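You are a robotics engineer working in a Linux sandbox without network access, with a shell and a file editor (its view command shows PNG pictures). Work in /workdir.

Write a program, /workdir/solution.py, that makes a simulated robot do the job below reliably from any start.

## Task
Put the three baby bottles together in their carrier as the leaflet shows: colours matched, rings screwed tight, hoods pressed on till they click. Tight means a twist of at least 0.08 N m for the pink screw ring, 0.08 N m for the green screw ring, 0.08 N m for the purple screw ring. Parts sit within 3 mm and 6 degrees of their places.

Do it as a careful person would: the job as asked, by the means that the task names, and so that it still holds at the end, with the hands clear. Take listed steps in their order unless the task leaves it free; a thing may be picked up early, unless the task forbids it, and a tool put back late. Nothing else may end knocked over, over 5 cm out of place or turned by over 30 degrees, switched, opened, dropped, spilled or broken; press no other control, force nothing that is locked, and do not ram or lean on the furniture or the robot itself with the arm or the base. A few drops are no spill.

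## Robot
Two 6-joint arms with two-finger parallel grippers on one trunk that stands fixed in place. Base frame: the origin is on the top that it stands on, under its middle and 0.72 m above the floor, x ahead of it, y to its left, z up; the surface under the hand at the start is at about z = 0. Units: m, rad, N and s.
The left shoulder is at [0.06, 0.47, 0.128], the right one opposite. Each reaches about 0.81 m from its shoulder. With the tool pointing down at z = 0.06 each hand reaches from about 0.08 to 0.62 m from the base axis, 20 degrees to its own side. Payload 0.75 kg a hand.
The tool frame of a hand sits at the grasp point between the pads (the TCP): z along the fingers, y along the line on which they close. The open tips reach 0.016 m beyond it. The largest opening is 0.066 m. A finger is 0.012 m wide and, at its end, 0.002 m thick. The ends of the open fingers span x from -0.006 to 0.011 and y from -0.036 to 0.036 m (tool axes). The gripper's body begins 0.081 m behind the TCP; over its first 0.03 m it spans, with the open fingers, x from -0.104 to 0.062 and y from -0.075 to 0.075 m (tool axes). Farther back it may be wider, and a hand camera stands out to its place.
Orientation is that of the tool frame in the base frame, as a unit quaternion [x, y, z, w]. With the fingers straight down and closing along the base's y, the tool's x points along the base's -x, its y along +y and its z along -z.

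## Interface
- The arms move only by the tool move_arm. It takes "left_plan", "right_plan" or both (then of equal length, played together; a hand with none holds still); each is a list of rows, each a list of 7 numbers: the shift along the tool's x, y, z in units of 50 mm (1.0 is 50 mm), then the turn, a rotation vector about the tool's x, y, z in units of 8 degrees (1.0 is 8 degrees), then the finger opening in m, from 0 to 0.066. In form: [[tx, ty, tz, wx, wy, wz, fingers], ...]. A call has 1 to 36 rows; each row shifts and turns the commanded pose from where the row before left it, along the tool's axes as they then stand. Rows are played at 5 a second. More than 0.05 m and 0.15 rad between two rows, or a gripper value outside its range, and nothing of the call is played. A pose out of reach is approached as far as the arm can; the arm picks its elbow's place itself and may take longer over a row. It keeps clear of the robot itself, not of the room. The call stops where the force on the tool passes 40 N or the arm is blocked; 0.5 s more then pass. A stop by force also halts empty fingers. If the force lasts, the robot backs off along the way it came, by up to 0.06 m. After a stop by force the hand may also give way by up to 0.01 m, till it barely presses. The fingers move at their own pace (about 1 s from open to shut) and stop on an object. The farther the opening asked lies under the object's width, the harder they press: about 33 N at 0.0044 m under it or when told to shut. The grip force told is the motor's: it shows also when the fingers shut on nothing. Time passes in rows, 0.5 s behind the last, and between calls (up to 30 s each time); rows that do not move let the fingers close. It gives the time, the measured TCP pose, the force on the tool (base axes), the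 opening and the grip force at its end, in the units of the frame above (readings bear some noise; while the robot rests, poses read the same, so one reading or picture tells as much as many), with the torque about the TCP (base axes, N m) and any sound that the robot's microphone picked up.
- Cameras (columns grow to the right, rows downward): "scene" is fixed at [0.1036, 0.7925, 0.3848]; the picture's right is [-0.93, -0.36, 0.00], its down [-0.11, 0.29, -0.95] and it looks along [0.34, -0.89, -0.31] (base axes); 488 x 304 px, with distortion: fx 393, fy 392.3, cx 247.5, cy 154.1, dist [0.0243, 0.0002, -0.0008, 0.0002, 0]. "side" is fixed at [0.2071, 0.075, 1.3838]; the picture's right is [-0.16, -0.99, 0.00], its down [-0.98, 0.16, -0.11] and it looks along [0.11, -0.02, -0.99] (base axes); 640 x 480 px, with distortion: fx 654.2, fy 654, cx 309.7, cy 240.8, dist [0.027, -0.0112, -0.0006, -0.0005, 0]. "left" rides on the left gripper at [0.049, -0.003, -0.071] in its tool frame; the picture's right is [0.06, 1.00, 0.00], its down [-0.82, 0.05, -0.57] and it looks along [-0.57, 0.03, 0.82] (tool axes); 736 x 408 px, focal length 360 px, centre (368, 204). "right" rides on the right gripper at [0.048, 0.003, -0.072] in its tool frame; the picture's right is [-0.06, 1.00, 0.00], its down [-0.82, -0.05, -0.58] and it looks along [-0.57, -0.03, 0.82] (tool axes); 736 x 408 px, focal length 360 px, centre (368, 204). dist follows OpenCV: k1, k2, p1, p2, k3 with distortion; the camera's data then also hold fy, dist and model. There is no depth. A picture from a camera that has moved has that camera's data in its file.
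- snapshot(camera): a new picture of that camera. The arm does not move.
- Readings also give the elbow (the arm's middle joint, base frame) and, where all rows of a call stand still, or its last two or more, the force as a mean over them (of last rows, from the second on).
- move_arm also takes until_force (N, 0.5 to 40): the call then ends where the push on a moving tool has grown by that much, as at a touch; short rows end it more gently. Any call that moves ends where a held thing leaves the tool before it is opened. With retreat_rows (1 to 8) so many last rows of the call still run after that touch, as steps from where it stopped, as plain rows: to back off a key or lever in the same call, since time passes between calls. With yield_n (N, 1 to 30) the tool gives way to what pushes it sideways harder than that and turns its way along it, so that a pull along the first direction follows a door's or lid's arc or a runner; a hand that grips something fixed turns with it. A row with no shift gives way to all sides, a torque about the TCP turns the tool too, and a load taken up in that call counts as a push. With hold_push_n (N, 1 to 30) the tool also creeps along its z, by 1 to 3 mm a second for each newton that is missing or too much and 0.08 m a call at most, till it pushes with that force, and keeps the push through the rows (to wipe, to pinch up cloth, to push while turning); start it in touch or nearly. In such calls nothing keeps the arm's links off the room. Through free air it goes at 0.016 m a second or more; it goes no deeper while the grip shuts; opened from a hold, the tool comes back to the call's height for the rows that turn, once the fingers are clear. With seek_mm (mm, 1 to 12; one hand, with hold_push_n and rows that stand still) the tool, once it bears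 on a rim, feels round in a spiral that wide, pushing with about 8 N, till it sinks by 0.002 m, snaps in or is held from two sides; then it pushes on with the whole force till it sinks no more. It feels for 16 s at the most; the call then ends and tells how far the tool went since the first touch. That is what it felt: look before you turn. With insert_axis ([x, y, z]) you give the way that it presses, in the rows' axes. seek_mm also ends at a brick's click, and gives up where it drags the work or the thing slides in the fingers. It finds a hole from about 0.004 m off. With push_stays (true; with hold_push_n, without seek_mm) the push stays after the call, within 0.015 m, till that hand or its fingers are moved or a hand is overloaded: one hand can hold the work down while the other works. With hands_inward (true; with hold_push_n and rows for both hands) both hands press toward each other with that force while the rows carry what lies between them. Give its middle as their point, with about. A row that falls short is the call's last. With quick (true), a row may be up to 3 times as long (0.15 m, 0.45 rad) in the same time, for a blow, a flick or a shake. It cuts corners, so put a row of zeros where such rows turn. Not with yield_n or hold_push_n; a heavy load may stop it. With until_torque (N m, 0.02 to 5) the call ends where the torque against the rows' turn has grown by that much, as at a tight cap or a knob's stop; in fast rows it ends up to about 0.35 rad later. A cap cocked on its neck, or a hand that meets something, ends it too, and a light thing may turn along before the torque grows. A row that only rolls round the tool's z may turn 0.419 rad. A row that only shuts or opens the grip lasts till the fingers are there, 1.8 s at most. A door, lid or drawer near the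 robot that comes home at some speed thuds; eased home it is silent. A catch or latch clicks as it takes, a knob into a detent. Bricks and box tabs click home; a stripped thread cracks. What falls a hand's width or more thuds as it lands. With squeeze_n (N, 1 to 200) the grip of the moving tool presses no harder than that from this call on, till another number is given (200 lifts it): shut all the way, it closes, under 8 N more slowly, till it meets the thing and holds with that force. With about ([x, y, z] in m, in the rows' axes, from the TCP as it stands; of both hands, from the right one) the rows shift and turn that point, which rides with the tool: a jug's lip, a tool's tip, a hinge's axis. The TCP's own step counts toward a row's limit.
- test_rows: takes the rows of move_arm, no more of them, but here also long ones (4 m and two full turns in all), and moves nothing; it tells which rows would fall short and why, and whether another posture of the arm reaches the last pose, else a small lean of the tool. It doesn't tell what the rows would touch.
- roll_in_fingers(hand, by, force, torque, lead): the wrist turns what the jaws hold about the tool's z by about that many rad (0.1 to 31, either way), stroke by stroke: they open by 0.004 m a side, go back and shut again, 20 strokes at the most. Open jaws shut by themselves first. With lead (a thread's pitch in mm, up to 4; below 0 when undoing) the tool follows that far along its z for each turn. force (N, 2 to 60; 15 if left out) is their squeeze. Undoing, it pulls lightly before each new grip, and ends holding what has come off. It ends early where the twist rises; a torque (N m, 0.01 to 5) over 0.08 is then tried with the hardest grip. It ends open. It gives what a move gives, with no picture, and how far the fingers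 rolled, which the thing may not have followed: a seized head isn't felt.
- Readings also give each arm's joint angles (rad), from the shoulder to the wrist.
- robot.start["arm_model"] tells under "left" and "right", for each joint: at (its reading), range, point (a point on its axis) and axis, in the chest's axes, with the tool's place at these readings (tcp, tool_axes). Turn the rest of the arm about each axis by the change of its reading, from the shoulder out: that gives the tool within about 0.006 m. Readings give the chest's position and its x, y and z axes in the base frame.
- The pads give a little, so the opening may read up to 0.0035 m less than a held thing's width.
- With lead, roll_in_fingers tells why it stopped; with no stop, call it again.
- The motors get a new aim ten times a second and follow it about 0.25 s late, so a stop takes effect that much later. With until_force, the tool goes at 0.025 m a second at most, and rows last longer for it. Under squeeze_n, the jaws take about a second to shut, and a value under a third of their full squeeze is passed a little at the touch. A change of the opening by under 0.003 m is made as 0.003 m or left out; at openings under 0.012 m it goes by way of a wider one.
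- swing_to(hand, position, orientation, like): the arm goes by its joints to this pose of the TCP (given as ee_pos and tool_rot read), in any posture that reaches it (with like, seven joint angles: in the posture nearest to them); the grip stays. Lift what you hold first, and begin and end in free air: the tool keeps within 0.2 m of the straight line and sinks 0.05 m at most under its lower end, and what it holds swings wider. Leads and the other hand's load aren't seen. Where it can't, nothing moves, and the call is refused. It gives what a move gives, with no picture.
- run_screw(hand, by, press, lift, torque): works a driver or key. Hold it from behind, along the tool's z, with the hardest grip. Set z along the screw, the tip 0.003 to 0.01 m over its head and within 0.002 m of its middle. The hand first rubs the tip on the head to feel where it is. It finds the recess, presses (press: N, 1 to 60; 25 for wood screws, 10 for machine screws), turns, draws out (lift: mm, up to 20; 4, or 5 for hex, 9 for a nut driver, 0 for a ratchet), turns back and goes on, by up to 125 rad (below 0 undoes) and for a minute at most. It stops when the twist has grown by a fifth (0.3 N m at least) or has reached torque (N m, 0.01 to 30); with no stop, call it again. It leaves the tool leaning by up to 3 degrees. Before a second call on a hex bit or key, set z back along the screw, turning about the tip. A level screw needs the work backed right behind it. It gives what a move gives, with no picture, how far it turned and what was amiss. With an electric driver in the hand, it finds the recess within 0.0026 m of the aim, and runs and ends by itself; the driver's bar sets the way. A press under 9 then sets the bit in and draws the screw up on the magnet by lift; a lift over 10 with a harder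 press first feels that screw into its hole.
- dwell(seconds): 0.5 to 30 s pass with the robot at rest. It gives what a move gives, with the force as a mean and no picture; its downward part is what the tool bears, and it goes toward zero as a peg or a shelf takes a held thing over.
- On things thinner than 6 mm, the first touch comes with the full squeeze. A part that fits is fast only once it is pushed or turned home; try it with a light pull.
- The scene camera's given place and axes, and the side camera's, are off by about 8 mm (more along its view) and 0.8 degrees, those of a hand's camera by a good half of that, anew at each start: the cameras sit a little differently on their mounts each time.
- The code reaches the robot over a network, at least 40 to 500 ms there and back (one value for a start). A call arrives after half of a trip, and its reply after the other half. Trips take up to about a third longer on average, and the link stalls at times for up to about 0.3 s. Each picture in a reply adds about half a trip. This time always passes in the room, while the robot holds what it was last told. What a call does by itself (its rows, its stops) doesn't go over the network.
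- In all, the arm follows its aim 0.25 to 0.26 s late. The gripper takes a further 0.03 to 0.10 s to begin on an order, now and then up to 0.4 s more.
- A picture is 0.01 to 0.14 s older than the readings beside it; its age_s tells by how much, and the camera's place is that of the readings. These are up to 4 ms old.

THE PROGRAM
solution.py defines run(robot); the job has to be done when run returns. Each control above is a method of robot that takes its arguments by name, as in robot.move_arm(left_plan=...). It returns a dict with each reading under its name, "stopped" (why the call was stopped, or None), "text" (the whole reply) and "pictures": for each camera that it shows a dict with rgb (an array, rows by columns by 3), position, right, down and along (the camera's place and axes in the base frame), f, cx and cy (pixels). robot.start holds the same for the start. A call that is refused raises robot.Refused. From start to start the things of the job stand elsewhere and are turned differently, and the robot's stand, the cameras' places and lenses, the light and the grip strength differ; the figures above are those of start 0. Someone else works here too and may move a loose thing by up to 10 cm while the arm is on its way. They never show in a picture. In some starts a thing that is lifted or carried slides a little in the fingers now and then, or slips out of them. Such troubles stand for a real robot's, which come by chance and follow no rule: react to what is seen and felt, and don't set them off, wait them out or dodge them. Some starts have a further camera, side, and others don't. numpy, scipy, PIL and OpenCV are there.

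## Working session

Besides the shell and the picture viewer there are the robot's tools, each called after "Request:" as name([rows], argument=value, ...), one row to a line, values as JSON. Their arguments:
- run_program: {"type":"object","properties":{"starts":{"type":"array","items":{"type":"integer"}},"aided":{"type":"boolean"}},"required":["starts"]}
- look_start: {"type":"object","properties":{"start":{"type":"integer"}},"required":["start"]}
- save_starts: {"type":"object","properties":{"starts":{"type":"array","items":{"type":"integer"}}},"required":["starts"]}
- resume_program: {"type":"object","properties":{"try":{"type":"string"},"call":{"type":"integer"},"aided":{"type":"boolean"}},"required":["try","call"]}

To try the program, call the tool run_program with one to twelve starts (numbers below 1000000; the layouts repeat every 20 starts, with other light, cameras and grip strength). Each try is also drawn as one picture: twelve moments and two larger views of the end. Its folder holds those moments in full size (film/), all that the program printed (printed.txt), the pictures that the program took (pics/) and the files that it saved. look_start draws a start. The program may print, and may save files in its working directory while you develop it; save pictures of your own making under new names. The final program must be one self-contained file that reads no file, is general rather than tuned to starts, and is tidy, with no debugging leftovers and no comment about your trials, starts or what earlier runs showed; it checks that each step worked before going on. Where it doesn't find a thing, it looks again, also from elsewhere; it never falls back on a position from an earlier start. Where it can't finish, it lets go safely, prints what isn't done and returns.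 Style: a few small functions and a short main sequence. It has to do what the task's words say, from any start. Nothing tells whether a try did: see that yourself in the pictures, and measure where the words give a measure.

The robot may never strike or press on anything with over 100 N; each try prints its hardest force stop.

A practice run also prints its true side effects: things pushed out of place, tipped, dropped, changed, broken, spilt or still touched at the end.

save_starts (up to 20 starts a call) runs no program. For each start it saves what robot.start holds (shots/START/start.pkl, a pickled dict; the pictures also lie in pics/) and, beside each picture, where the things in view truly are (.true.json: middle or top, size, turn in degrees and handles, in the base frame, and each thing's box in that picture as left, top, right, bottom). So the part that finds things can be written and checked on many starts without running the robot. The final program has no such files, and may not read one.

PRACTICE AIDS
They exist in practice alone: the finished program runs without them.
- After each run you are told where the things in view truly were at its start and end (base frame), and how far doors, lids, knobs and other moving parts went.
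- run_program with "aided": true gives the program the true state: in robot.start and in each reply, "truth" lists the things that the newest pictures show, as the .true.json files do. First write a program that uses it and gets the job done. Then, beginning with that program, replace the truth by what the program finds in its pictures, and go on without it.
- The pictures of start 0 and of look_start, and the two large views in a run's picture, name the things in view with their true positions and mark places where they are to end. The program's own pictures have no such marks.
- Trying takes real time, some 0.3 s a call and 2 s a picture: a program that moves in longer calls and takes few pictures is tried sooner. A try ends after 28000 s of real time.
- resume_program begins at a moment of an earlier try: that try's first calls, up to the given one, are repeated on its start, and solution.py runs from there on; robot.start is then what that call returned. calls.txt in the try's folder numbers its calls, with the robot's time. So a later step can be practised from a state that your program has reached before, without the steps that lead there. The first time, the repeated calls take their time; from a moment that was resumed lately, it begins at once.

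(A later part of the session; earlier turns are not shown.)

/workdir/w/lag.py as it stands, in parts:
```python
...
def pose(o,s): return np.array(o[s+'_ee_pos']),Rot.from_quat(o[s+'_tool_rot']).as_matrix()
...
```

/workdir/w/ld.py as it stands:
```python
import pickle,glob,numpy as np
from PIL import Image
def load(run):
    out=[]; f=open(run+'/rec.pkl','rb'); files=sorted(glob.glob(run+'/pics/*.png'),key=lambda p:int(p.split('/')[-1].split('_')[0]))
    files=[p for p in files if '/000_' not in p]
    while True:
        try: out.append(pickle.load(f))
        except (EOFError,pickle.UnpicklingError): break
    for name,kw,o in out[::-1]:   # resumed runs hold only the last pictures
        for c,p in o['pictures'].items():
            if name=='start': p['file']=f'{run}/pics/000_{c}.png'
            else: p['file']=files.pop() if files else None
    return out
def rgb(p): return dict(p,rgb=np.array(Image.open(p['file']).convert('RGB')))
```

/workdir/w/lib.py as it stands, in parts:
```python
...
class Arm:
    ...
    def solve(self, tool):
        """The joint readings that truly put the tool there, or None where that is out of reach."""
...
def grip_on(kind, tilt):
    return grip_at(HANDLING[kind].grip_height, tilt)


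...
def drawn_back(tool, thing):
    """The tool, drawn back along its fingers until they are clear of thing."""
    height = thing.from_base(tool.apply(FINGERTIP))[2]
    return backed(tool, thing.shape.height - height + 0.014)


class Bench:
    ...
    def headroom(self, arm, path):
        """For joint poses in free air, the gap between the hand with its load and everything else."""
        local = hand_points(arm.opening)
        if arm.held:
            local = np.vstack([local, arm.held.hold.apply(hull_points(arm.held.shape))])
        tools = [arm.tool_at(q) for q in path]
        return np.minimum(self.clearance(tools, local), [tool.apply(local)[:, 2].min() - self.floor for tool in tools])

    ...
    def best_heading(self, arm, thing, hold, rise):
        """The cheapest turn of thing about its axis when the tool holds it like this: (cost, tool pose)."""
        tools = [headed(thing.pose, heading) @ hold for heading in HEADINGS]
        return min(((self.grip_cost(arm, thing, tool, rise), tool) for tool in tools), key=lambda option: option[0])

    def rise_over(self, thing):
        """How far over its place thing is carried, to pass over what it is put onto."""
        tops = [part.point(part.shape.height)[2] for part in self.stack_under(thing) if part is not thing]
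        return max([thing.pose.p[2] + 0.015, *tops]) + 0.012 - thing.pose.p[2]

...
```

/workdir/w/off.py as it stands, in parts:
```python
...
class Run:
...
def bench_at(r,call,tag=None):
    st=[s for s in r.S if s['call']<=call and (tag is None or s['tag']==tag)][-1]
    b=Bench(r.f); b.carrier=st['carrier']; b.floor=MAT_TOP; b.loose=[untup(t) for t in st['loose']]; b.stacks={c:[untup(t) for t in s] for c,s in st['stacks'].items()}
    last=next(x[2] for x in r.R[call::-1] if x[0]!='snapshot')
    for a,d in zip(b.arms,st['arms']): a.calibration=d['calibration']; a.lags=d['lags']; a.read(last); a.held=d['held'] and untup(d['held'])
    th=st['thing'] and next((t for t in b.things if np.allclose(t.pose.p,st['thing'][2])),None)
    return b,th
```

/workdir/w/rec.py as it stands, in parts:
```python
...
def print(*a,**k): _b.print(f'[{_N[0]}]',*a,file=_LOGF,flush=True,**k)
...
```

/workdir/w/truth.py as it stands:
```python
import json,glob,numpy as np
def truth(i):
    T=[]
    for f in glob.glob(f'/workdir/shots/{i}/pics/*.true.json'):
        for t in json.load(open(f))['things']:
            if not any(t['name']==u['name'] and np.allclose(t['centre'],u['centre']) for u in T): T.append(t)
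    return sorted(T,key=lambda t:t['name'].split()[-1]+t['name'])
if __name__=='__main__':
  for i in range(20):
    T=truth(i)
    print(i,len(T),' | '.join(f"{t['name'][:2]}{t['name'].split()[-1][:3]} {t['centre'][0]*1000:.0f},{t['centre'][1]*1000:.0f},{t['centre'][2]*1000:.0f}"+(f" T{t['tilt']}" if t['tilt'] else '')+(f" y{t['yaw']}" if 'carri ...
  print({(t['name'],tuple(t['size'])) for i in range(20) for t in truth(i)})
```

Request:
run_program(starts=[12,13,14,15,16,17])

```text
start 12: the program ran to its end; ended at 1533 s after 1003 calls; force stops 0; side effects: none; picture: runs/026_start12/film.png
truly, at the start (base frame, m): pink baby bottle middle [0.41, 0.321, 0.06], turned -32.0 degrees; air valve middle [0.249, 0.288, 0.021], turned -163.0 degrees; rubber teat middle [0.286, 0.216, 0.029], turned 80.0 degrees; green baby bottle middle [0.496, 0.325, 0.06], turned 50.0 degrees; air valve middle [0.198, 0.117, 0.018], turned 61.0 degrees; rubber teat middle [0.15, 0.226, 0.021], turned -3.0 degrees; purple baby bottle middle [0.505, 0.214, 0.06], turned 178.0 degrees; air valve middle [0.27, -0.053, 0.021], turned 73.0 degrees; rubber teat middle [0.157, -0.018, 0.021], turned -23.0 degrees; pink screw ring middle [0.468, -0.232, 0.02], turned -94.0 degrees; pink bottle hood middle [0.5, -0.305, 0.031], turned -87.0 degrees; green screw ring middle [0.357, -0.24, 0.02], turned -97.0 degrees; green bottle hood middle [0.373, -0.329, 0.031], turned 147.0 degrees; purple screw ring middle [0.276, -0.327, 0.02], turned -43.0 degrees; purple bottle hood middle [0.197, -0.246, 0.029], turned -36.0 degrees; bottle carrier middle [0.385, -0.01, 0.026], turned -90.0 degrees
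truly, at the end (base frame, m): pink baby bottle middle [0.384, 0.078, 0.068], turned 180.0 degrees; air valve middle [0.384, -0.01, 0.122], turned 116.0 degrees; rubber teat middle [0.383, -0.01, 0.144], turned 0.0 degrees; green baby bottle middle [0.384, -0.009, 0.068], turned -61.0 degrees; air valve middle [0.385, -0.097, 0.122], turned -172.0 degrees; rubber teat middle [0.384, 0.078, 0.144], turned -105.0 degrees; purple baby bottle middle [0.385, -0.097, 0.068], turned -11.0 degrees; air valve middle [0.384, 0.078, 0.122], turned 75.0 degrees; rubber teat middle [0.384, -0.097, 0.144], turned 174.0 degrees; pink screw ring middle [0.384, 0.078, 0.121], turned 103.0 degrees; pink bottle hood middle [0.384, 0.078, 0.149], turned 15.0 degrees; green screw ring middle [0.384, -0.009, 0.121], turned 2.0 degrees; green bottle hood middle [0.384, -0.009, 0.149], turned 175.0 degrees; purple screw ring middle [0.385, -0.097, 0.121], turned 23.0 degrees; purple bottle hood middle [0.385, -0.097, 0.149], turned -50.0 degrees; purple towel middle [0.309, 0.54, 0.013], its own corners [[0.376, 0.369, 0.007], [0.442, 0.632, 0.003], [0.211, 0.708, 0.005], [0.175, 0.452, 0.003]], 53% lying open

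start 13: the program ran to its end; ended at 1445 s after 888 calls; force stops 0; side effects: none; picture: runs/026_start13/film.png
truly, at the start (base frame, m): pink baby bottle middle [0.428, 0.3, 0.06], turned -117.0 degrees; air valve middle [0.208, 0.121, 0.021], turned -135.0 degrees; rubber teat middle [0.253, 0.035, 0.029], turned -22.0 degrees; green baby bottle middle [0.521, 0.316, 0.06], turned -21.0 degrees; air valve middle [0.265, 0.244, 0.021], turned 89.0 degrees; rubber teat middle [0.138, -0.087, 0.021], turned -74.0 degrees; purple baby bottle middle [0.485, 0.202, 0.06], turned -142.0 degrees; air valve middle [0.213, 0.252, 0.021], turned -1.0 degrees; rubber teat middle [0.267, -0.088, 0.029], turned -161.0 degrees; pink screw ring middle [0.522, -0.237, 0.02], turned 101.0 degrees; pink bottle hood middle [0.5, -0.305, 0.031], turned -87.0 degrees; green screw ring middle [0.422, -0.225, 0.02], turned 139.0 degrees; green bottle hood middle [0.354, -0.349, 0.031], turned -82.0 degrees; purple screw ring middle [0.125, -0.215, 0.012], turned -140.0 degrees; purple bottle hood middle [0.307, -0.221, 0.031], turned -80.0 degrees; bottle carrier middle [0.385, -0.01, 0.026], turned -90.0 degrees
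truly, at the end (base frame, m): pink baby bottle middle [0.385, 0.077, 0.068], turned 102.0 degrees; air valve middle [0.385, -0.099, 0.122], turned 78.0 degrees; rubber teat middle [0.385, -0.01, 0.144], turned -168.0 degrees; green baby bottle middle [0.385, -0.011, 0.068], turned 162.0 degrees; air valve middle [0.385, -0.011, 0.122], turned -56.0 degrees; rubber teat middle [0.384, 0.076, 0.144], turned -170.0 degrees; purple baby bottle middle [0.385, -0.099, 0.068], turned 102.0 degrees; air valve middle [0.384, 0.077, 0.122], turned -140.0 degrees; rubber teat middle [0.384, -0.099, 0.144], turned -40.0 degrees; pink screw ring middle [0.385, 0.077, 0.121], turned 154.0 degrees; pink bottle hood middle [0.385, 0.077, 0.149], turned -26.0 degrees; green screw ring middle [0.385, -0.011, 0.121], turned -157.0 degrees; green bottle hood middle [0.385, -0.011, 0.149], turned -52.0 degrees; purple screw ring middle [0.385, -0.099, 0.121], turned -106.0 degrees; purple bottle hood middle [0.385, -0.099, 0.149], turned -69.0 degrees; purple towel middle [0.309, 0.54, 0.013], its own corners [[0.376, 0.369, 0.007], [0.442, 0.632, 0.003], [0.211, 0.708, 0.005], [0.175, 0.452, 0.003]], 53% lying open

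start 14: the program ran to its end; ended at 1777 s after 1039 calls; force stops 0; side effects: none; picture: runs/026_start14/film.png
truly, at the start (base frame, m): pink baby bottle middle [0.514, 0.313, 0.06], turned -24.0 degrees; air valve middle [0.277, 0.223, 0.021], turned -157.0 degrees; rubber teat middle [0.212, 0.261, 0.029], turned 44.0 degrees; green baby bottle middle [0.472, 0.217, 0.06], turned 94.0 degrees; air valve middle [0.274, 0.026, 0.021], turned 43.0 degrees; rubber teat middle [0.192, 0.141, 0.025], turned -150.0 degrees; purple baby bottle middle [0.355, 0.254, 0.06], turned 59.0 degrees; air valve middle [0.195, -0.006, 0.017], turned -10.0 degrees; rubber teat middle [0.246, -0.075, 0.029], turned -61.0 degrees; pink screw ring middle [0.332, -0.297, 0.02], turned -83.0 degrees; pink bottle hood middle [0.536, -0.214, 0.031], turned 69.0 degrees; green screw ring middle [0.4, -0.215, 0.02], turned -92.0 degrees; green bottle hood middle [0.4, -0.305, 0.031], turned -84.0 degrees; purple screw ring middle [0.213, -0.28, 0.02], turned 129.0 degrees; purple bottle hood middle [0.237, -0.179, 0.031], turned 86.0 degrees; bottle carrier middle [0.385, -0.01, 0.026], turned -90.0 degrees
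truly, at the end (base frame, m): pink baby bottle middle [0.384, 0.078, 0.068], turned -162.0 degrees; air valve middle [0.384, 0.078, 0.122], turned 78.0 degrees; rubber teat middle [0.384, 0.078, 0.144], turned -60.0 degrees; green baby bottle middle [0.384, -0.011, 0.068], turned 9.0 degrees; air valve middle [0.384, -0.011, 0.122], turned -33.0 degrees; rubber teat middle [0.384, -0.011, 0.144], turned -100.0 degrees; purple baby bottle middle [0.384, -0.099, 0.068], turned -46.0 degrees; air valve middle [0.384, -0.099, 0.122], turned -81.0 degrees; rubber teat middle [0.384, -0.099, 0.144], turned 135.0 degrees; pink screw ring middle [0.384, 0.078, 0.121], turned 65.0 degrees; pink bottle hood middle [0.384, 0.078, 0.149], turned -36.0 degrees; green screw ring middle [0.384, -0.011, 0.121], turned 4.0 degrees; green bottle hood middle [0.384, -0.011, 0.149], turned -54.0 degrees; purple screw ring middle [0.384, -0.099, 0.121], turned 179.0 degrees; purple bottle hood middle [0.384, -0.099, 0.149], turned 87.0 degrees; purple towel middle [0.309, 0.54, 0.013], its own corners [[0.376, 0.369, 0.007], [0.442, 0.632, 0.003], [0.211, 0.708, 0.005], [0.175, 0.452, 0.003]], 53% lying open

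start 15: the program ran to its end; ended at 1586 s after 1023 calls; force stops 1, the hardest at 40 N; side effects: none; picture: runs/026_start15/film.png
truly, at the start (base frame, m): pink baby bottle middle [0.541, 0.303, 0.06], turned -167.0 degrees; air valve middle [0.285, 0.28, 0.021], turned -96.0 degrees; rubber teat middle [0.216, 0.145, 0.029], turned 74.0 degrees; green baby bottle middle [0.378, 0.192, 0.06], turned 120.0 degrees; air valve middle [0.209, 0.254, 0.021], turned 128.0 degrees; rubber teat middle [0.124, 0.041, 0.021], turned -11.0 degrees; purple baby bottle middle [0.381, 0.29, 0.06], turned 60.0 degrees; air valve middle [0.29, 0.068, 0.021], turned -50.0 degrees; rubber teat middle [0.229, -0.088, 0.029], turned 166.0 degrees; pink screw ring middle [0.457, -0.213, 0.02], turned 98.0 degrees; pink bottle hood middle [0.506, -0.324, 0.031], turned -77.0 degrees; green screw ring middle [0.382, -0.223, 0.02], turned -146.0 degrees; green bottle hood middle [0.384, -0.315, 0.031], turned 58.0 degrees; purple screw ring middle [0.191, -0.192, 0.017], turned 72.0 degrees; purple bottle hood middle [0.285, -0.343, 0.031], turned -165.0 degrees; bottle carrier middle [0.385, -0.01, 0.026], turned -90.0 degrees
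truly, at the end (base frame, m): pink baby bottle middle [0.384, 0.078, 0.068], turned 87.0 degrees; air valve middle [0.384, 0.078, 0.122], turned 129.0 degrees; rubber teat middle [0.384, 0.078, 0.144], turned -35.0 degrees; green baby bottle middle [0.384, -0.01, 0.068], turned 84.0 degrees; air valve middle [0.385, -0.01, 0.122], turned 112.0 degrees; rubber teat middle [0.385, -0.097, 0.144], turned -46.0 degrees; purple baby bottle middle [0.385, -0.098, 0.068], turned -88.0 degrees; air valve middle [0.386, -0.097, 0.122], turned 81.0 degrees; rubber teat middle [0.384, -0.011, 0.144], turned 162.0 degrees; pink screw ring middle [0.384, 0.078, 0.121], turned -127.0 degrees; pink bottle hood middle [0.384, 0.078, 0.149], turned 27.0 degrees; green screw ring middle [0.384, -0.01, 0.121], turned -90.0 degrees; green bottle hood middle [0.384, -0.01, 0.149], turned 98.0 degrees; purple screw ring middle [0.385, -0.098, 0.121], turned -153.0 degrees; purple bottle hood middle [0.385, -0.098, 0.149], turned -150.0 degrees; purple towel middle [0.309, 0.54, 0.013], its own corners [[0.376, 0.369, 0.007], [0.442, 0.633, 0.003], [0.211, 0.708, 0.005], [0.175, 0.452, 0.003]], 53% lying open

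start 16: the program ran to its end; ended at 1464 s after 853 calls; force stops 0; side effects: none; picture: runs/026_start16/film.png
truly, at the start (base frame, m): pink baby bottle middle [0.402, 0.304, 0.06], turned -161.0 degrees; air valve middle [0.236, 0.231, 0.021], turned 162.0 degrees; rubber teat middle [0.294, 0.246, 0.029], turned -90.0 degrees; green baby bottle middle [0.524, 0.305, 0.06], turned -47.0 degrees; air valve middle [0.192, 0.078, 0.017], turned -107.0 degrees; rubber teat middle [0.148, -0.016, 0.021], turned -134.0 degrees; purple baby bottle middle [0.351, 0.171, 0.06], turned -92.0 degrees; air valve middle [0.249, 0.17, 0.021], turned 97.0 degrees; rubber teat middle [0.281, -0.014, 0.029], turned -33.0 degrees; pink screw ring middle [0.526, -0.223, 0.02], turned 82.0 degrees; pink bottle hood middle [0.55, -0.34, 0.031], turned 87.0 degrees; green screw ring middle [0.364, -0.194, 0.02], turned 86.0 degrees; green bottle hood middle [0.394, -0.287, 0.031], turned -30.0 degrees; purple screw ring middle [0.186, -0.178, 0.016], turned 11.0 degrees; purple bottle hood middle [0.218, -0.306, 0.031], turned -8.0 degrees; bottle carrier middle [0.385, -0.01, 0.026], turned -90.0 degrees
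truly, at the end (base frame, m): pink baby bottle middle [0.384, 0.078, 0.068], turned 54.0 degrees; air valve middle [0.384, -0.011, 0.122], turned 4.0 degrees; rubber teat middle [0.385, 0.078, 0.144], turned 140.0 degrees; green baby bottle middle [0.384, -0.011, 0.068], turned 173.0 degrees; air valve middle [0.383, -0.098, 0.122], turned 58.0 degrees; rubber teat middle [0.382, -0.098, 0.144], turned 122.0 degrees; purple baby bottle middle [0.383, -0.098, 0.068], turned 105.0 degrees; air valve middle [0.384, 0.078, 0.122], turned 14.0 degrees; rubber teat middle [0.384, -0.011, 0.144], turned -55.0 degrees; pink screw ring middle [0.384, 0.078, 0.121], turned 132.0 degrees; pink bottle hood middle [0.384, 0.078, 0.149], turned 82.0 degrees; green screw ring middle [0.384, -0.011, 0.121], turned 153.0 degrees; green bottle hood middle [0.384, -0.011, 0.149], turned 1.0 degrees; purple screw ring middle [0.383, -0.098, 0.121], turned 102.0 degrees; purple bottle hood middle [0.383, -0.098, 0.149], turned -2.0 degrees; purple towel middle [0.309, 0.54, 0.013], its own corners [[0.376, 0.369, 0.007], [0.442, 0.633, 0.003], [0.211, 0.708, 0.005], [0.175, 0.452, 0.003]], 53% lying open

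start 17: the program ran to its end; ended at 1867 s after 1129 calls; force stops 0; side effects: none; picture: runs/026_start17/film.png
truly, at the start (base frame, m): pink baby bottle middle [0.428, 0.31, 0.06], turned -69.0 degrees; air valve middle [0.198, 0.285, 0.018], turned 174.0 degrees; rubber teat middle [0.134, 0.111, 0.021], turned -120.0 degrees; green baby bottle middle [0.538, 0.324, 0.06], turned 132.0 degrees; air valve middle [0.278, 0.272, 0.021], turned 106.0 degrees; rubber teat middle [0.283, 0.137, 0.029], turned 97.0 degrees; purple baby bottle middle [0.404, 0.194, 0.06], turned 126.0 degrees; air valve middle [0.211, 0.188, 0.021], turned -95.0 degrees; rubber teat middle [0.195, 0.016, 0.026], turned 76.0 degrees; pink screw ring middle [0.516, -0.216, 0.02], turned 163.0 degrees; pink bottle hood middle [0.523, -0.333, 0.031], turned 73.0 degrees; green screw ring middle [0.35, -0.218, 0.02], turned 180.0 degrees; green bottle hood middle [0.412, -0.303, 0.031], turned -111.0 degrees; purple screw ring middle [0.191, -0.211, 0.017], turned 64.0 degrees; purple bottle hood middle [0.239, -0.314, 0.031], turned -162.0 degrees; bottle carrier middle [0.385, -0.01, 0.026], turned -90.0 degrees
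truly, at the end (base frame, m): pink baby bottle middle [0.383, 0.078, 0.068], turned 145.0 degrees; air valve middle [0.384, -0.099, 0.122], turned 143.0 degrees; rubber teat middle [0.384, -0.01, 0.144], turned -158.0 degrees; green baby bottle middle [0.384, -0.01, 0.068], turned 32.0 degrees; air valve middle [0.383, 0.078, 0.122], turned -27.0 degrees; rubber teat middle [0.384, 0.077, 0.144], turned 118.0 degrees; purple baby bottle middle [0.384, -0.099, 0.068], turned -84.0 degrees; air valve middle [0.384, -0.01, 0.122], turned -149.0 degrees; rubber teat middle [0.384, -0.099, 0.144], turned -58.0 degrees; pink screw ring middle [0.383, 0.078, 0.121], turned -49.0 degrees; pink bottle hood middle [0.383, 0.078, 0.149], turned 176.0 degrees; green screw ring middle [0.384, -0.01, 0.121], turned 5.0 degrees; green bottle hood middle [0.384, -0.01, 0.149], turned -66.0 degrees; purple screw ring middle [0.384, -0.099, 0.121], turned 111.0 degrees; purple bottle hood middle [0.384, -0.099, 0.149], turned -160.0 degrees; purple towel middle [0.309, 0.54, 0.013], its own corners [[0.376, 0.369, 0.007], [0.442, 0.633, 0.003], [0.211, 0.708, 0.005], [0.175, 0.452, 0.003]], 53% lying open
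```

```bash
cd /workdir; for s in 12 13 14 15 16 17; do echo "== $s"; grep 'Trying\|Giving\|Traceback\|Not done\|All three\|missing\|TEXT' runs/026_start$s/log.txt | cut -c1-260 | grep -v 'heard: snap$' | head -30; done
```

```text
== 12
[58] missing [('valve', 'blue'), ('valve', 'blue')]
[226] Trying again, as no valve for the green socket is to be seen.
[254] missing []
[344] Trying again, as the amber teat is not where it was.
[372] missing []
[1003] All three bottles are together.
== 13
[58] missing []
[795] Trying again, as the pink hood is not where it was.
[823] missing []
[888] All three bottles are together.
== 14
[58] missing []
[223] Trying again, as the blue valve is not where it was.
[251] missing []
[853] Trying again, as the purple hood is not where it was.
[881] missing []
[1039] All three bottles are together.
== 15
[58] missing []
[904]    TEXT move_arm stops so far: 1, the hardest at 40 N | stopped in row 1 (right hand): the force on the tool passed its limit at 40 N (the readings are from after the stop); the commanded pose is now the measured one
[904] Trying again, as the right arm was stopped: stopped in row 1 (right hand): the force on the tool passed its limit at 40 N (the readings are from after the stop); the commanded pose is now the measured one.
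[905]    TEXT dwell stops so far: 1, the hardest at 40 N
[906]    TEXT swing_to stops so far: 1, the hardest at 40 N
[907]    TEXT move_arm stops so far: 1, the hardest at 40 N
[908]    TEXT move_arm stops so far: 1, the hardest at 40 N
[909]    TEXT move_arm stops so far: 1, the hardest at 40 N
[911]    TEXT move_arm stops so far: 1, the hardest at 40 N
[913]    TEXT move_arm stops so far: 1, the hardest at 40 N
[915]    TEXT move_arm stops so far: 1, the hardest at 40 N
[917]    TEXT move_arm stops so far: 1, the hardest at 40 N
[919]    TEXT move_arm stops so far: 1, the hardest at 40 N
[921]    TEXT move_arm stops so far: 1, the hardest at 40 N
[922]    TEXT move_arm stops so far: 1, the hardest at 40 N
[924]    TEXT move_arm stops so far: 1, the hardest at 40 N
[926]    TEXT move_arm stops so far: 1, the hardest at 40 N
[928]    TEXT move_arm stops so far: 1, the hardest at 40 N
[930]    TEXT move_arm stops so far: 1, the hardest at 40 N
[932]    TEXT move_arm stops so far: 1, the hardest at 40 N
[933] missing []
[934]    TEXT move_arm stops so far: 1, the hardest at 40 N
[935]    TEXT move_arm stops so far: 1, the hardest at 40 N
[936]    TEXT move_arm stops so far: 1, the hardest at 40 N
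[937]    TEXT move_arm stops so far: 1, the hardest at 40 N
[938]    TEXT move_arm stops so far: 1, the hardest at 40 N
[939]    TEXT move_arm stops so far: 1, the hardest at 40 N
[940]    TEXT move_arm stops so far: 1, the hardest at 40 N
[941]    TEXT move_arm stops so far: 1, the hardest at 40 N
[942]    TEXT move_arm heard: snap | stops so far: 1, the hardest at 40 N
== 16
[58] missing []
[853] All three bottles are together.
== 17
[58] missing []
[183] Trying again, as the left hand has no free way to [0.17 0.28 0.05].
[211] missing []
[241] Trying again, as the left hand has no free way to [0.17 0.29 0.06].
[269] missing []
[272] Trying again, as the left hand has no free way to [0.17 0.29 0.06].
[300] missing []
[336] Trying again, as the left hand has no free way to [0.17 0.28 0.06].
[364] missing [('valve', 'blue')]
[364] Trying again, as no valve for the purple socket is to be seen.
[392] missing []
[394] Trying again, as the left hand has no free way to [0.17 0.28 0.06].
[422] missing []
[425] Trying again, as the left hand has no free way to [0.17 0.28 0.06].
[453] missing []
[819] Trying again, as the pink ring is not where it was.
[847] missing []
[1129] All three bottles are together.
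```

```bash
cd /workdir; cat w/pk.sh; cat w/off.py; echo ----; awk -F'[][]' '$2>=875 && $2<=945' runs/026_start15/log.txt | grep -v 'stops so far: 1, the hardest at 40 N$' | cut -c1-200
```

```text
#!/bin/bash
# pk.sh RUN c0 c1 : compact log
awk -v a=$2 -v b=$3 '{c=substr($1,2)+0} c>=a&&c<=b' /workdir/runs/$1/log.txt | grep -v '^ ' | sed 's/  */ /g; s/\[ /[/g; s/ \]/]/g' | awk '$2=="peck"{printf "%s%s",(p?"":$1" peck "),$3" "$4" "$5; p=1; next} {if(p)print ""; p=0; print}' | cut -c1-${4:-330}
import sys; sys.path.insert(0,'/workdir/w')
from lib import *
import lib, time
from ld import load,rgb
from truth import truth
np.set_printoptions(precision=4,suppress=True,linewidth=200)
class Fake:
    def __init__(s,start): s.start=start
    def snapshot(s,camera): return {'pictures':{camera:rgb(s.next['pictures'][camera])}}
def views_of(run,calib=None):
    R=load(run); f=Fake(R[0][2]); arms=[Arm(f,'left'),Arm(f,'right')]; V=[]
    if calib is not None:
        for a,c in zip(arms,calib): a.calibration=c.copy()
    for k,(name,kw,o) in enumerate(R[1:]):
        if name=='snapshot':
            a=arms[kw['camera']=='right']; f.next=o; v=a.look(); v.file=o['pictures'][kw['camera']]['file']; v.call=k+1; V.append(v)
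        else:
            for a in arms: a.read(o)
    return arms,V
def draw(view,things,others=(),scale=1,box=None):
    im=np.clip(view.image*255/np.percentile(view.image,99.5),0,255).astype(np.uint8)
    x0,y0,x1,y1=box or (0,0,*view.size)
    im=cv2.resize(im[y0:y1,x0:x1],None,fx=scale,fy=scale,interpolation=cv2.INTER_CUBIC)
    for t in things:
        for p in view.visible_contour(t,[o for o in (*others,*things) if o is not t])[1]:
            u=np.round((p-[x0,y0]+.5)*scale-.5).astype(int)
            if 0<=u[0]<im.shape[1] and 0<=u[1]<im.shape[0]: cv2.circle(im,tuple(map(int,u)),0 if scale<3 else 1,(255,255,0),-1)
    return im
def crop(view,things,others=(),half=60,size=300,marks=True):
    c=np.round(view.project(np.mean([t.middle for t in things],0))).astype(int); c=np.clip(c,half,view.size-half)
    return cv2.resize(draw(view,things if marks else [],others,max(1,round(size/2/half)),(c[0]-half,c[1]-half,c[0]+half,c[1]+half)),(size,size),interpolation=cv2.INTER_AREA)
def show(ims,cols):
    h=max(i.shape[0] for i in ims); w=max(i.shape[1] for i in ims); M=np.zeros((h*((len(ims)+cols-1)//cols),w*cols,3),np.uint8)
    for k,i in enumerate(ims): M[k//cols*h:k//cols*h+i.shape[0],k%cols*w:k%cols*w+i.shape[1]]=i
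    cv2.imwrite('/workdir/w/a.png',M[...,::-1])
import pickle
def states(run):
    f=open(run+'/state.pkl','rb'); out=[]
    while True:
        try: out.append(pickle.load(f))
        except EOFError: return out
def untup(t): return Thing(t[0],t[1],Pose(t[2],t[3]),None if t[4] is None else Pose(*t[4]),*t[5:])
class Run:
    def __init__(s,run):
        import glob
        s.dir=run if '/' in run else glob.glob(f'/workdir/runs/{run}')[0]; s.R=load(s.dir); s.S=states(s.dir); s.f=Fake(s.R[0][2]); s.arms=[Arm(s.f,'left'),Arm(s.f,'right')]
        for a,d in zip(s.arms,s.S[-1]['arms']): a.calibration=d['calibration'].copy(); a.given_mount=Pose(*d['given']); a.shoulder=d['shoulder']
    def view(s,call):
        name,kw,o=s.R[call]; a=s.arms[kw['camera']=='right']
        a.read(next(r[2] for r in s.R[call::-1] if r[0]!='snapshot')); s.f.next=o; v=a.look(); v.call=call; return v
    def case(s,st):
        th=untup(st['thing']) if st['thing'] else None
        oth=[untup(t) for t in st['loose']+[u for k in st['stacks'].values() for u in k] if th is None or not np.allclose(t[2],th.pose.p)]
        return th,[s.view(c) for c in st['views']],oth
    def at(s,call): return s.case([st for st in s.S if st['call']==call and st['views']][-1])
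def label(im,t): cv2.putText(im,str(t),(3,14),0,.5,(255,255,255),1); return im
def bench_at(r,call,tag=None):
    st=[s for s in r.S if s['call']<=call and (tag is None or s['tag']==tag)][-1]
    b=Bench(r.f); b.carrier=st['carrier']; b.floor=MAT_TOP; b.loose=[untup(t) for t in st['loose']]; b.stacks={c:[untup(t) for t in s] for c,s in st['stacks'].items()}
    last=next(x[2] for x in r.R[call::-1] if x[0]!='snapshot')
    for a,d in zip(b.arms,st['arms']): a.calibration=d['calibration']; a.lags=d['lags']; a.read(last); a.held=d['held'] and untup(d['held'])
    th=st['thing'] and next((t for t in b.things if np.allclose(t.pose.p,st['thing'][2])),None)
    return b,th
----
[877]   lowered [0.9 0.8 9.9] 0.2
[882]   locate green hood 0.95 [385.9  -3.  130. ] moved [1.2 1.6 2.3] 6.2
[882]   SEAT green hood green [2. 4.] 6.2
[884]   locate green hood 0.84 [386.8  -2.3 130.1] moved [1.  0.7 0.2] 1.8
[884]   SEAT green hood green [3.1 4.1] 1.8
[884] PRESS right 12
[897]     press 8 [ 0.1 -0.3  1.3] [-6.4, -10.3, 6.5]
[898]     press 12 [0.6 0.2 1. ] [4.6, 7.5, 18.4]
[899]     press 16 [ 0.4 -0.2  1. ] [-0.2, 1.2, 18.7]
[900]     press 20 [-0.3 -1.2  0.9] [-5.6, -6.5, 18.6]
[901]     press 24 [-0.3 -1.5  0.9] [-7.2, -11.7, 18.3]
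[902]     press 28 [-0.4 -1.2  0.6] [4.0, 5.6, 32.9]
[903]     press 32 [-0.7 -2.1  0.6] [5.9, 8.8, 36.5]
[904]    TEXT move_arm stops so far: 1, the hardest at 40 N | stopped in row 1 (right hand): the force on the tool passed its limit at 40 N (the readings are from after the stop); the commanded pose i
[904] Trying again, as the right arm was stopped: stopped in row 1 (right hand): the force on the tool passed its limit at 40 N (the readings are from after the stop); the commanded pose is now the me
[933] on stack pink hood 0.42 [384.4  82.9 127.5]
[933] on stack green hood 0.89 [384.6  -3.7 128. ]
[933] found green hood 0.89 [384.7  -3.9 151.1] 0.4
[933] found pink hood 0.83 [ 510.5 -318.1   31.4] 3.3
[933] missing []
[933]   SEAT green hood green [0.8 2. ] 0.4
[933] PRESS right 12
[940]     press 8 [-0.1 -1.1  0.1] [-6.8, -8.8, 5.4]
[941]     press 12 [-0.5 -1.5 -0.5] [-0.7, -2.6, 13.7]
[942]     press 16 [-0.2 -1.7 -1.1] [-3.4, -5.3, 14.7]
```

```bash
cd /workdir; awk -F'[][]' '$2>=170 && $2<=480' runs/026_start17/log.txt | grep -v 'peck\|push\|found.*\(ring\|hood\|teat\)\|on stack' | cut -c1-170
```

```text
[175]   hold purple bottle 0.73 50.9 [-0.2  0.1 -0. ] 0.2
[180]   locate purple bottle 0.83 [379.8 -97.4  16.1] moved [0.5 1.2 0.1] 0.5
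[180]   SEAT purple bottle purple [1.3 0.1] 0.5
[180]   SEAT blue valve pink [ 278.5 -102.8] 7.7
[183]   locate blue valve 0.81 [199.5 283.7   9.5] moved [7.7 0.3 3.5] 35.7
[183]   SEAT blue valve pink [273.7 -99.3] 35.7
[183] CARRY blue valve to pink left 0 0.4 direct
[183] Trying again, as the left hand has no free way to [0.17 0.28 0.05].
[211] found blue valve 0.87 [271.7 271.   20.9] 1.3
[211] found blue valve 0.82 [204.7 187.   21.4] 1.7
[211] found blue valve 0.66 [191.3 284.1  19. ] 6.4
[211] missing []
[211]   SEAT blue valve pink [ 221.2 -100.6] 1.3
[214]   locate blue valve 0.88 [271.6 271.    8.6] moved [-0.3  0.2  0.4] 0.1
[214]   SEAT blue valve pink [ 221.6 -100.2] 0.1
[214] CARRY blue valve to pink left 0 0.0 direct
[216]   locate blue valve 0.91 [271.3 271.1   8.8] moved [-0.2  0.1  0.2] 0.1
[218]   at grip [-0.1  0.1 -0.4] 0.3
[220]   gripped 12.8 19.0
[222]   hold blue valve 0.89 12.8 [-1.3  0.  -1.2] 0.0
[224]   stack pink bottle 0.89 [-0.2  0.3 -0. ]
[226]   hold blue valve 0.89 12.8 [ 0.1 -0.  -0. ] 0.1
[229]   lowered [-0.3  0.  14.3] 0.2
[234]   hold blue valve 0.87 12.8 [-0.5  0.  -0. ] 1.0
[239]   locate blue valve 0.88 [379.8  77.5 108.7] moved [ 0.5  0.2 -0.1] 0.3
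[239]   SEAT blue valve pink [ 0.6 -0.1] 0.3
[239]   SEAT blue valve green [ 350.5 -102.4] 6.4
[241]   locate blue valve 0.8 [199.4 283.9   9.6] moved [ 9.5 -0.4  3.2] 35.7
[241]   SEAT blue valve green [345.1 -99.2] 35.7
[241] CARRY blue valve to green left 12 0.8 direct
[241] Trying again, as the left hand has no free way to [0.17 0.29 0.06].
[269] found blue valve 0.92 [205.1 186.4  21.6] 1.1
[269] found blue valve 0.69 [192.4 283.2  18.1] 3.4
[269] missing []
[269]   SEAT blue valve green [ 348.6 -103.4] 3.4
[272]   locate blue valve 0.8 [199.4 283.6   9.4] moved [7.8 0.5 4. ] 35.7
[272]   SEAT blue valve green [344.9 -99.4] 35.7
[272] CARRY blue valve to green left 12 0.8 direct
[272] Trying again, as the left hand has no free way to [0.17 0.29 0.06].
[300] found blue valve 0.91 [192.3 283.7  19. ] 35.5
[300] found blue valve 0.9 [204.8 186.7  21.3] 0.8
[300] missing []
[300]   SEAT blue valve green [ 263.3 -100.2] 0.8
[303]   locate blue valve 0.86 [205.  186.3   8.8] moved [ 0.  -0.3  0.2] 0.1
[303]   SEAT blue valve green [ 263. -100.] 0.1
[303] CARRY blue valve to green left 12 0.5 direct
[305]   locate blue valve 0.89 [204.9 186.4   8.9] moved [-0.1  0.1  0.1] 0.1
[309]   at grip [0.6 0.2 0. ] 0.3
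[311]   gripped 12.8 18.8
[313]   hold blue valve 0.87 12.8 [1.9 0.2 0.4] 0.3
[315]   stack green bottle 0.83 [0.2 0.1 0. ]
[317]   hold blue valve 0.87 12.8 [ 0.1 -0.1 -0. ] 0.1
[324]   lowered [ 0.3  0.  14.2] 0.5
[329]   hold blue valve 0.89 12.8 [-0.2 -0.  -0.1] 0.7
[334]   locate blue valve 0.9 [379.1 -10.2 109.2] moved [-0.2  0.5  0.4] 0.4
[334]   SEAT blue valve green [0.5 0.4] 0.4
[334]   SEAT blue valve purple [ 422.4 -100.1] 35.5
[336]   locate blue valve 0.83 [199.4 283.7   9.2] moved [-0.2  0.1  0.6] 35.6
[336]   SEAT blue valve purple [422.6 -99.6] 35.6
[336] CARRY blue valve to purple left 6 3.0 [239.3 -80.    8. ]
[336] Trying again, as the left hand has no free way to [0.17 0.28 0.06].
[364] missing [('valve', 'blue')]
[364] Trying again, as no valve for the purple socket is to be seen.
[392] found blue valve 0.71 [192.2 283.3  18.5] 2.8
[392] missing []
[392]   SEAT blue valve purple [ 425.5 -103. ] 2.8
[394]   locate blue valve 0.81 [199.3 283.4   8.7] moved [7.7 0.3 2.9] 35.2
[394]   SEAT blue valve purple [ 422.4 -100.1] 35.2
[394] CARRY blue valve to purple left 6 3.1 [239.3 -80.    8. ]
[394] Trying again, as the left hand has no free way to [0.17 0.28 0.06].
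[422] found blue valve 0.61 [193.1 283.9  18.8] 9.1
[422] missing []
[422]   SEAT blue valve purple [ 425.1 -102.5] 9.1
[425]   locate blue valve 0.74 [199.3 283.7   9.5] moved [7.9 1.1 3.2] 35.7
[425]   SEAT blue valve purple [422.6 -99.3] 35.7
[425] CARRY blue valve to purple left 6 3.0 [239.3 -80.    8. ]
[425] Trying again, as the left hand has no free way to [0.17 0.28 0.06].
[453] found blue valve 0.7 [195.4 285.6  17.3] 7.3
[453] missing []
[453]   SEAT blue valve purple [ 424.6 -104. ] 7.3
[456]   locate blue valve 0.82 [200.4 281.3   7.2] moved [ 5.2 -2.7  2.4] 35.2
[456]   SEAT blue valve purple [ 419.9 -101.6] 35.2
[456] CARRY blue valve to purple left 30 3.2 direct
[458]   locate blue valve 0.87 [199.1 283.4   9.3] moved [-1.3  2.1  2.1] 35.8
[463]   at grip [ 0.3 -0.5  0. ] 1.0
[465]   gripped 12.6 18.4
[467]   hold blue valve 0.81 12.6 [-2.   0.4  2.6] 4.4
[469]   stack purple bottle 0.86 [ 0.2 -1.3  0. ]
[471]   hold blue valve 0.78 12.6 [-0.  -0.  -0.1] 0.2
```

```bash
cd /workdir; for x in "12 55 60" "12 226 256" "12 338 376" "13 788 826" "14 218 254" "14 846 884" "17 812 850"; do set -- $x; echo "== $x"; w/pk.sh 026_start$1 $2 $3 150 | grep -v 'peck\|push' ; done
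```

```text
== 12 55 60
[58] calibrated 19 19 0.2968875238658855 [381. -7.2 5.7] [array([-4.1, 2.9, 11.4, -2. , -17.4, 41.9, -1.4, 3.9, 3.4, 1. , -1.8, -2. , 1.9, -3.9, 6.1, 
[58] on stack pink bottle 0.21 [374.9 81.2 6.2]
[58] on stack green bottle 0.2 [374.9 -6.9 12.]
[58] on stack purple bottle 0.14 [376.2 -91.3 13.5]
[58] found green hood 0.88 [371.1 -327.7 30.8] 0.8
[58] found purple hood 0.87 [194.2 -243.2 32.1] 18.0
[58] found amber teat 0.86 [153.3 -16.8 20.8] 1.2
[58] found pink hood 0.83 [498.8 -302.3 30.3] 4.6
[58] found amber teat 0.79 [148. 228.5 18.] 1.7
[58] found purple bottle 0.77 [501.2 218.4 58.] 0.2
[58] found pink bottle 0.77 [405. 325.1 59.1] 1.9
[58] found purple ring 0.77 [274.9 -325.1 19.8] 5.5
[58] found blue valve 0.75 [266.1 -50.5 21.8] 0.8
[58] found green bottle 0.74 [491.2 328. 58.5] 1.2
[58] found pink ring 0.74 [467. -229.7 20.8] 6.4
[58] found amber teat 0.73 [281.3 217.6 28.7] 0.0
[58] found green ring 0.72 [356.6 -237.5 19.5] 1.5
[58] missing [('valve', 'blue'), ('valve', 'blue')]
[58] SEAT pink bottle pink [247.3 -8.9] 1.9
== 12 226 256
[226] locate blue valve 0.91 [380.9 81.2 108.4] moved [0.4 0.4 -0.4] 0.8
[226] SEAT blue valve pink [0.6 -0.4] 0.8
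[226] Trying again, as no valve for the green socket is to be seen.
[254] on stack amber teat 0.0 [380.3 81.6 120.2]
[254] on stack blue valve 0.0 [381.4 -6.3 105.9]
[254] on stack blue valve 0.0 [381.4 -95.5 108.2]
[254] found green hood 0.92 [372.9 -328. 31.3] 5.6
[254] found amber teat 0.87 [283.8 218.1 27.] 1.9
[254] found amber teat 0.83 [154.8 -16.7 18.2] 1.2
[254] found green ring 0.82 [356.3 -238.5 20.8] 1.1
[254] found amber teat 0.81 [148.9 229.9 22.] 1.4
[254] found pink ring 0.76 [467.9 -229.7 18.7] 1.9
[254] found purple hood 0.75 [195.6 -246.6 27.3] 17.3
[254] found purple ring 0.74 [275.7 -325.8 20.7] 1.5
[254] found blue valve 0.71 [246.2 290.4 19.2] 0.9
[254] found pink hood 0.71 [500.5 -303. 30.3] 1.2
[254] found blue valve 0.61 [194.5 120.4 17.9] 8.6
[254] missing []
[254] SEAT blue valve purple [284.8 -103.4] 8.6
[256] locate blue valve 0.85 [200.4 117.1 7.5] moved [4. -4. 2.1] 34.9
[256] SEAT blue valve purple [279.1 -101.3] 34.9
[256] CARRY blue valve to purple right 6 0.7 direct
== 12 338 376
[339] locate amber teat 0.94 [380.4 81.8 123.1] moved [-0.1 1. 0.1] 0.7
[339] SEAT amber teat pink [1. 0.1] 0.7
[339] SEAT amber teat purple [239.9 -125.3] 1.2
[342] locate amber teat 0.93 [153.9 -8.8 -0.2] moved [-0.8 8.4 2.1] 0.5
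[342] SEAT amber teat purple [243.5 -123.2] 0.5
[342] CARRY amber teat to purple right 0 0.3 direct
[344] locate amber teat 0.44 [153.9 -8.8 -0.1] moved [-0. -0.1 0.1] 0.5
[344] Trying again, as the amber teat is not where it was.
[372] on stack pink ring 0.24 [380.3 81.1 97.3]
[372] on stack amber teat 0.0 [381.5 -7.1 121.1]
[372] on stack amber teat 0.0 [382.5 -95.4 121.9]
[372] found green ring 0.84 [356.4 -236. 18.4] 0.2
[372] found purple hood 0.83 [195.7 -243.4 29.3] 18.0
[372] found green hood 0.79 [373.9 -326.5 28.9] 2.7
[372] found pink ring 0.78 [468. -228.3 18.9] 0.6
[372] found amber teat 0.78 [156.5 42. 23.8] 0.7
[372] found purple ring 0.69 [276.6 -325.7 17.] 1.0
[372] found amber teat 0.65 [282.3 220.8 29.9] 1.9
[372] found pink hood 0.65 [499.4 -303.3 32.7] 7.4
[372] missing []
[372] SEAT amber teat purple [263.7 -119.7] 0.7
[375] locate amber teat 0.93 [153.8 42.7 0.] moved [-2.5 0.8 -3.2] 0.3
[375] SEAT amber teat purple [266.2 -123.] 0.3
[375] CARRY amber teat to purple right 0 0.3 direct
== 13 788 826
[793] locate green hood 0.9 [388.1 -10. 125.9] moved [0.7 1.8 -2.1] 1.0
[793] SEAT green hood green [0.8 -0.1] 1.0
[793] SEAT pink hood pink [400.1 -118.6] 1.1
[795] locate pink hood 0 [504. -305.5 7.4] moved [0. 0. 0.] 1.1
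[795] Trying again, as the pink hood is not where it was.
[823] on stack pink hood 0.41 [388.5 75.8 127.4]
[823] found pink hood 0.95 [490.7 -207. 30.2] 2.7
[823] missing []
[823] SEAT pink hood pink [301.6 -119.] 2.7
[826] locate pink hood 0.95 [490.5 -206.9 8.5] moved [-0.7 -0.9 1.5] 0.4
[826] SEAT pink hood pink [302.2 -117.5] 0.4
[826] CARRY pink hood to pink right 0 2.6 [247.7 20. 8.]
== 14 218 254
[220] locate blue valve 0.92 [388.2 77.1 109.] moved [0.4 -1.2 0.2] 0.2
[220] SEAT blue valve pink [1.3 0.2] 0.2
[220] SEAT blue valve purple [166.5 -100.7] 0.2
[223] locate blue valve 0 [276.5 26.6 8.1] moved [0. 0. 0.] 0.2
[223] Trying again, as the blue valve is not where it was.
[251] on stack amber teat 0.0 [388.2 76.9 119.9]
[251] on stack blue valve 0.0 [387.9 -9.4 105.5]
[251] on stack blue valve 0.0 [387.2 -98.4 105.6]
[251] found pink hood 0.94 [537. -213.8 30.5] 2.2
[251] found green hood 0.93 [400.4 -304.4 30.8] 4.4
[251] found pink ring 0.9 [333.1 -296. 19.5] 0.1
[251] found green ring 0.9 [400.9 -214.5 20.1] 0.4
[251] found purple hood 0.85 [237.8 -177.6 32.1] 3.0
[251] found blue valve 0.83 [244. -25.1 23.1] 0.4
[251] found amber teat 0.8 [193.9 141.9 26.4] 17.4
[251] found blue valve 0.78 [196.7 -5.1 18.8] 22.2
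[251] found amber teat 0.77 [247.1 -76.9 26.3] 0.6
[251] found purple ring 0.74 [213.6 -278.3 21.1] 0.8
[251] found amber teat 0.73 [212.9 260.7 26.6] 0.3
[251] missing []
[251] SEAT blue valve purple [207.6 -101.8] 22.2
[254] locate blue valve 0.86 [202.3 -4.3 6.6] moved [0.8 0.8 -0.5] 23.5
[254] SEAT blue valve purple [207.2 -102.2] 23.5
[254] CARRY blue valve to purple right 0 0.4 direct
== 14 846 884
[848] locate pink ring 0.84 [387.2 78.5 109.6] moved [0.1 0.5 -0.2] 0.8
[848] SEAT pink ring pink [0.6 -0.2] 0.8
[848] SEAT purple hood purple [168.6 -117.] 3.0
[851] locate purple hood 0.77 [239. -176.2 7.] moved [0.1 1.8 -2.] 1.0
[851] SEAT purple hood purple [167.7 -119.] 1.0
[851] CARRY purple hood to purple right 0 0.1 direct
[853] locate purple hood 0.6 [241. -176.1 7.9] moved [2. 0.1 0.9] 8.0
[853] Trying again, as the purple hood is not where it was.
[881] on stack pink hood 0.34 [386.7 78.6 127.5]
[881] on stack green hood 0.37 [387.2 -11.2 127.7]
[881] on stack purple hood 0.4 [385.4 -98.7 128.2]
[881] found green hood 0.94 [399.1 -304.5 31.7] 4.5
[881] found pink hood 0.89 [538.4 -215.3 29.3] 4.9
[881] found purple hood 0.78 [238.5 -179.8 32.] 5.4
[881] missing []
[881] SEAT purple hood purple [168.8 -117.1] 5.4
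[884] locate purple hood 0.77 [239.2 -176. 7.4] moved [0.7 1.7 -1.6] 1.3
[884] SEAT purple hood purple [167.4 -118.6] 1.3
[884] CARRY purple hood to purple right 0 0.1 direct
== 17 812 850
[815] locate green ring 0.89 [378.3 -11.1 109.1] moved [-1.8 -0.3 -0.7] 0.4
[815] SEAT green ring green [1. -0.7] 0.4
[815] SEAT pink ring pink [321.5 -102.6] 0.4
[817] locate pink ring 0.94 [510. -216.2 7.5] moved [-0. 0.2 0.3] 0.0
[817] SEAT pink ring pink [321.3 -102.3] 0.0
[817] CARRY pink ring to pink right 0 2.7 [239.3 20. 8.]
[819] locate pink ring 0.45 [510. -216.2 7.6] moved [-0.1 -0. 0.1] 0.0
[819] Trying again, as the pink ring is not where it was.
[847] on stack pink ring 0.26 [378.6 76.7 95.9]
[847] on stack green hood 0.44 [378.1 -13.3 112.8]
[847] on stack purple hood 0.44 [379.4 -100. 127.7]
[847] found pink hood 0.94 [516.7 -333.6 31.6] 1.3
[847] found green hood 0.9 [405.9 -303.3 31.4] 3.4
[847] found pink ring 0.82 [487.8 -138.9 19.7] 0.1
[847] found purple hood 0.67 [233.3 -314.1 31.5] 0.6
[847] missing []
[847] SEAT pink ring pink [242. -101.5] 0.1
[850] locate pink ring 0.94 [487.8 -138.9 7.9] moved [-0. -0.1 -0.4] 0.2
[850] SEAT pink ring pink [242. -101.9] 0.2
[850] CARRY pink ring to pink right 0 2.7 [239.3 20. 8.]
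```

```bash
cd /workdir; cat > w/t.py <<'E'
from off import *
r=Run('026_start17')
for call in (183,336):
    b,th=bench_at(r,call)
    arm=b.arms[0]
    tilt={183:0,336:6}[call]
    grip,rise=grip_on(th.kind,tilt),b.rise_over(th)
    cost,tool=b.best_heading(arm,th,grip,rise)
    goal=arm.solve(drawn_back(tool,th))
    print(call,th.pose.p,th.pose.axis,cost,'start',arm.joints,'goal',goal,b.headroom(arm,[arm.joints,goal]))
    start=arm.joints
    for first,last in ((0,0),(0.14,0.14),(0.4,0.4),(0.6,0.6)):
        corners=[start,start+[0,-first,0,0,0,0],goal+[0,-last,0,0,0,0],goal]
        path=[a+(c-a)*t for a,c in zip(corners,corners[1:]) for t in np.linspace(0,1,8)]
        print(first,last,(b.headroom(arm,path)*1000).round(0))
E
cd w; python3 t.py
```

```text
183 [0.1995 0.2837 0.0095] [-0.5837  0.003   0.8119] 0.33998468539575155 start [-0.9073 -0.7178  2.6556 -0.0134  0.8695  0.052 ] goal [-1.6492 -0.2597  2.6529  0.7895  0.926   0.4323] [0.0219 0.0196]
0 0 [22. 22. 22. 22. 22. 22. 22. 22. 22. 17. 11.  3. -1.  1. 10. 20. 20. 20. 20. 20. 20. 20. 20. 20.]
0.14 0.14 [22. 23. 23. 24. 23. 22. 22. 21. 21. 19.  8. -2. -6. -4.  5. 17. 17. 18. 19. 19. 20. 21. 20. 20.]
0.4 0.4 [22. 24. 22. 19. 17. 14. 13. 15. 15.  9.  6. -0. -1.  5.  9. 14. 14. 13. 13. 14. 16. 18. 20. 20.]
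0.6 0.6 [22. 23. 19. 15. 13. 14. 10.  9.  9.  7.  0. -7. -8. -1. 11. 23. 23. 18. 15. 13. 13. 16. 19. 20.]
336 [0.1994 0.2837 0.0092] [-0.5819  0.0022  0.8133] 0.32185949610851877 start [-0.8788 -0.7035  2.6473 -0.0361  0.8599  0.094 ] goal [-1.5475 -0.3507  2.6737  0.7178  0.8357  0.5991] [0.0245 0.0196]
0 0 [24. 24. 24. 24. 24. 24. 24. 24. 24. 18.  9.  0. -3. -0. 10. 20. 20. 20. 20. 20. 20. 20. 20. 20.]
0.14 0.14 [24. 25. 26. 26. 27. 26. 25. 24. 24. 21.  7. -1. -5. -5.  5. 19. 19. 19. 20. 21. 22. 21. 20. 20.]
0.4 0.4 [24. 26. 25. 23. 20. 18. 17. 18. 18. 12.  7.  0. -0.  7. 10. 13. 13. 13. 14. 16. 17. 20. 22. 20.]
0.6 0.6 [24. 27. 23. 19. 17. 18. 14. 13. 13. 10.  1. -7. -7.  1. 14. 23. 23. 18. 14. 13. 15. 17. 21. 20.]
```

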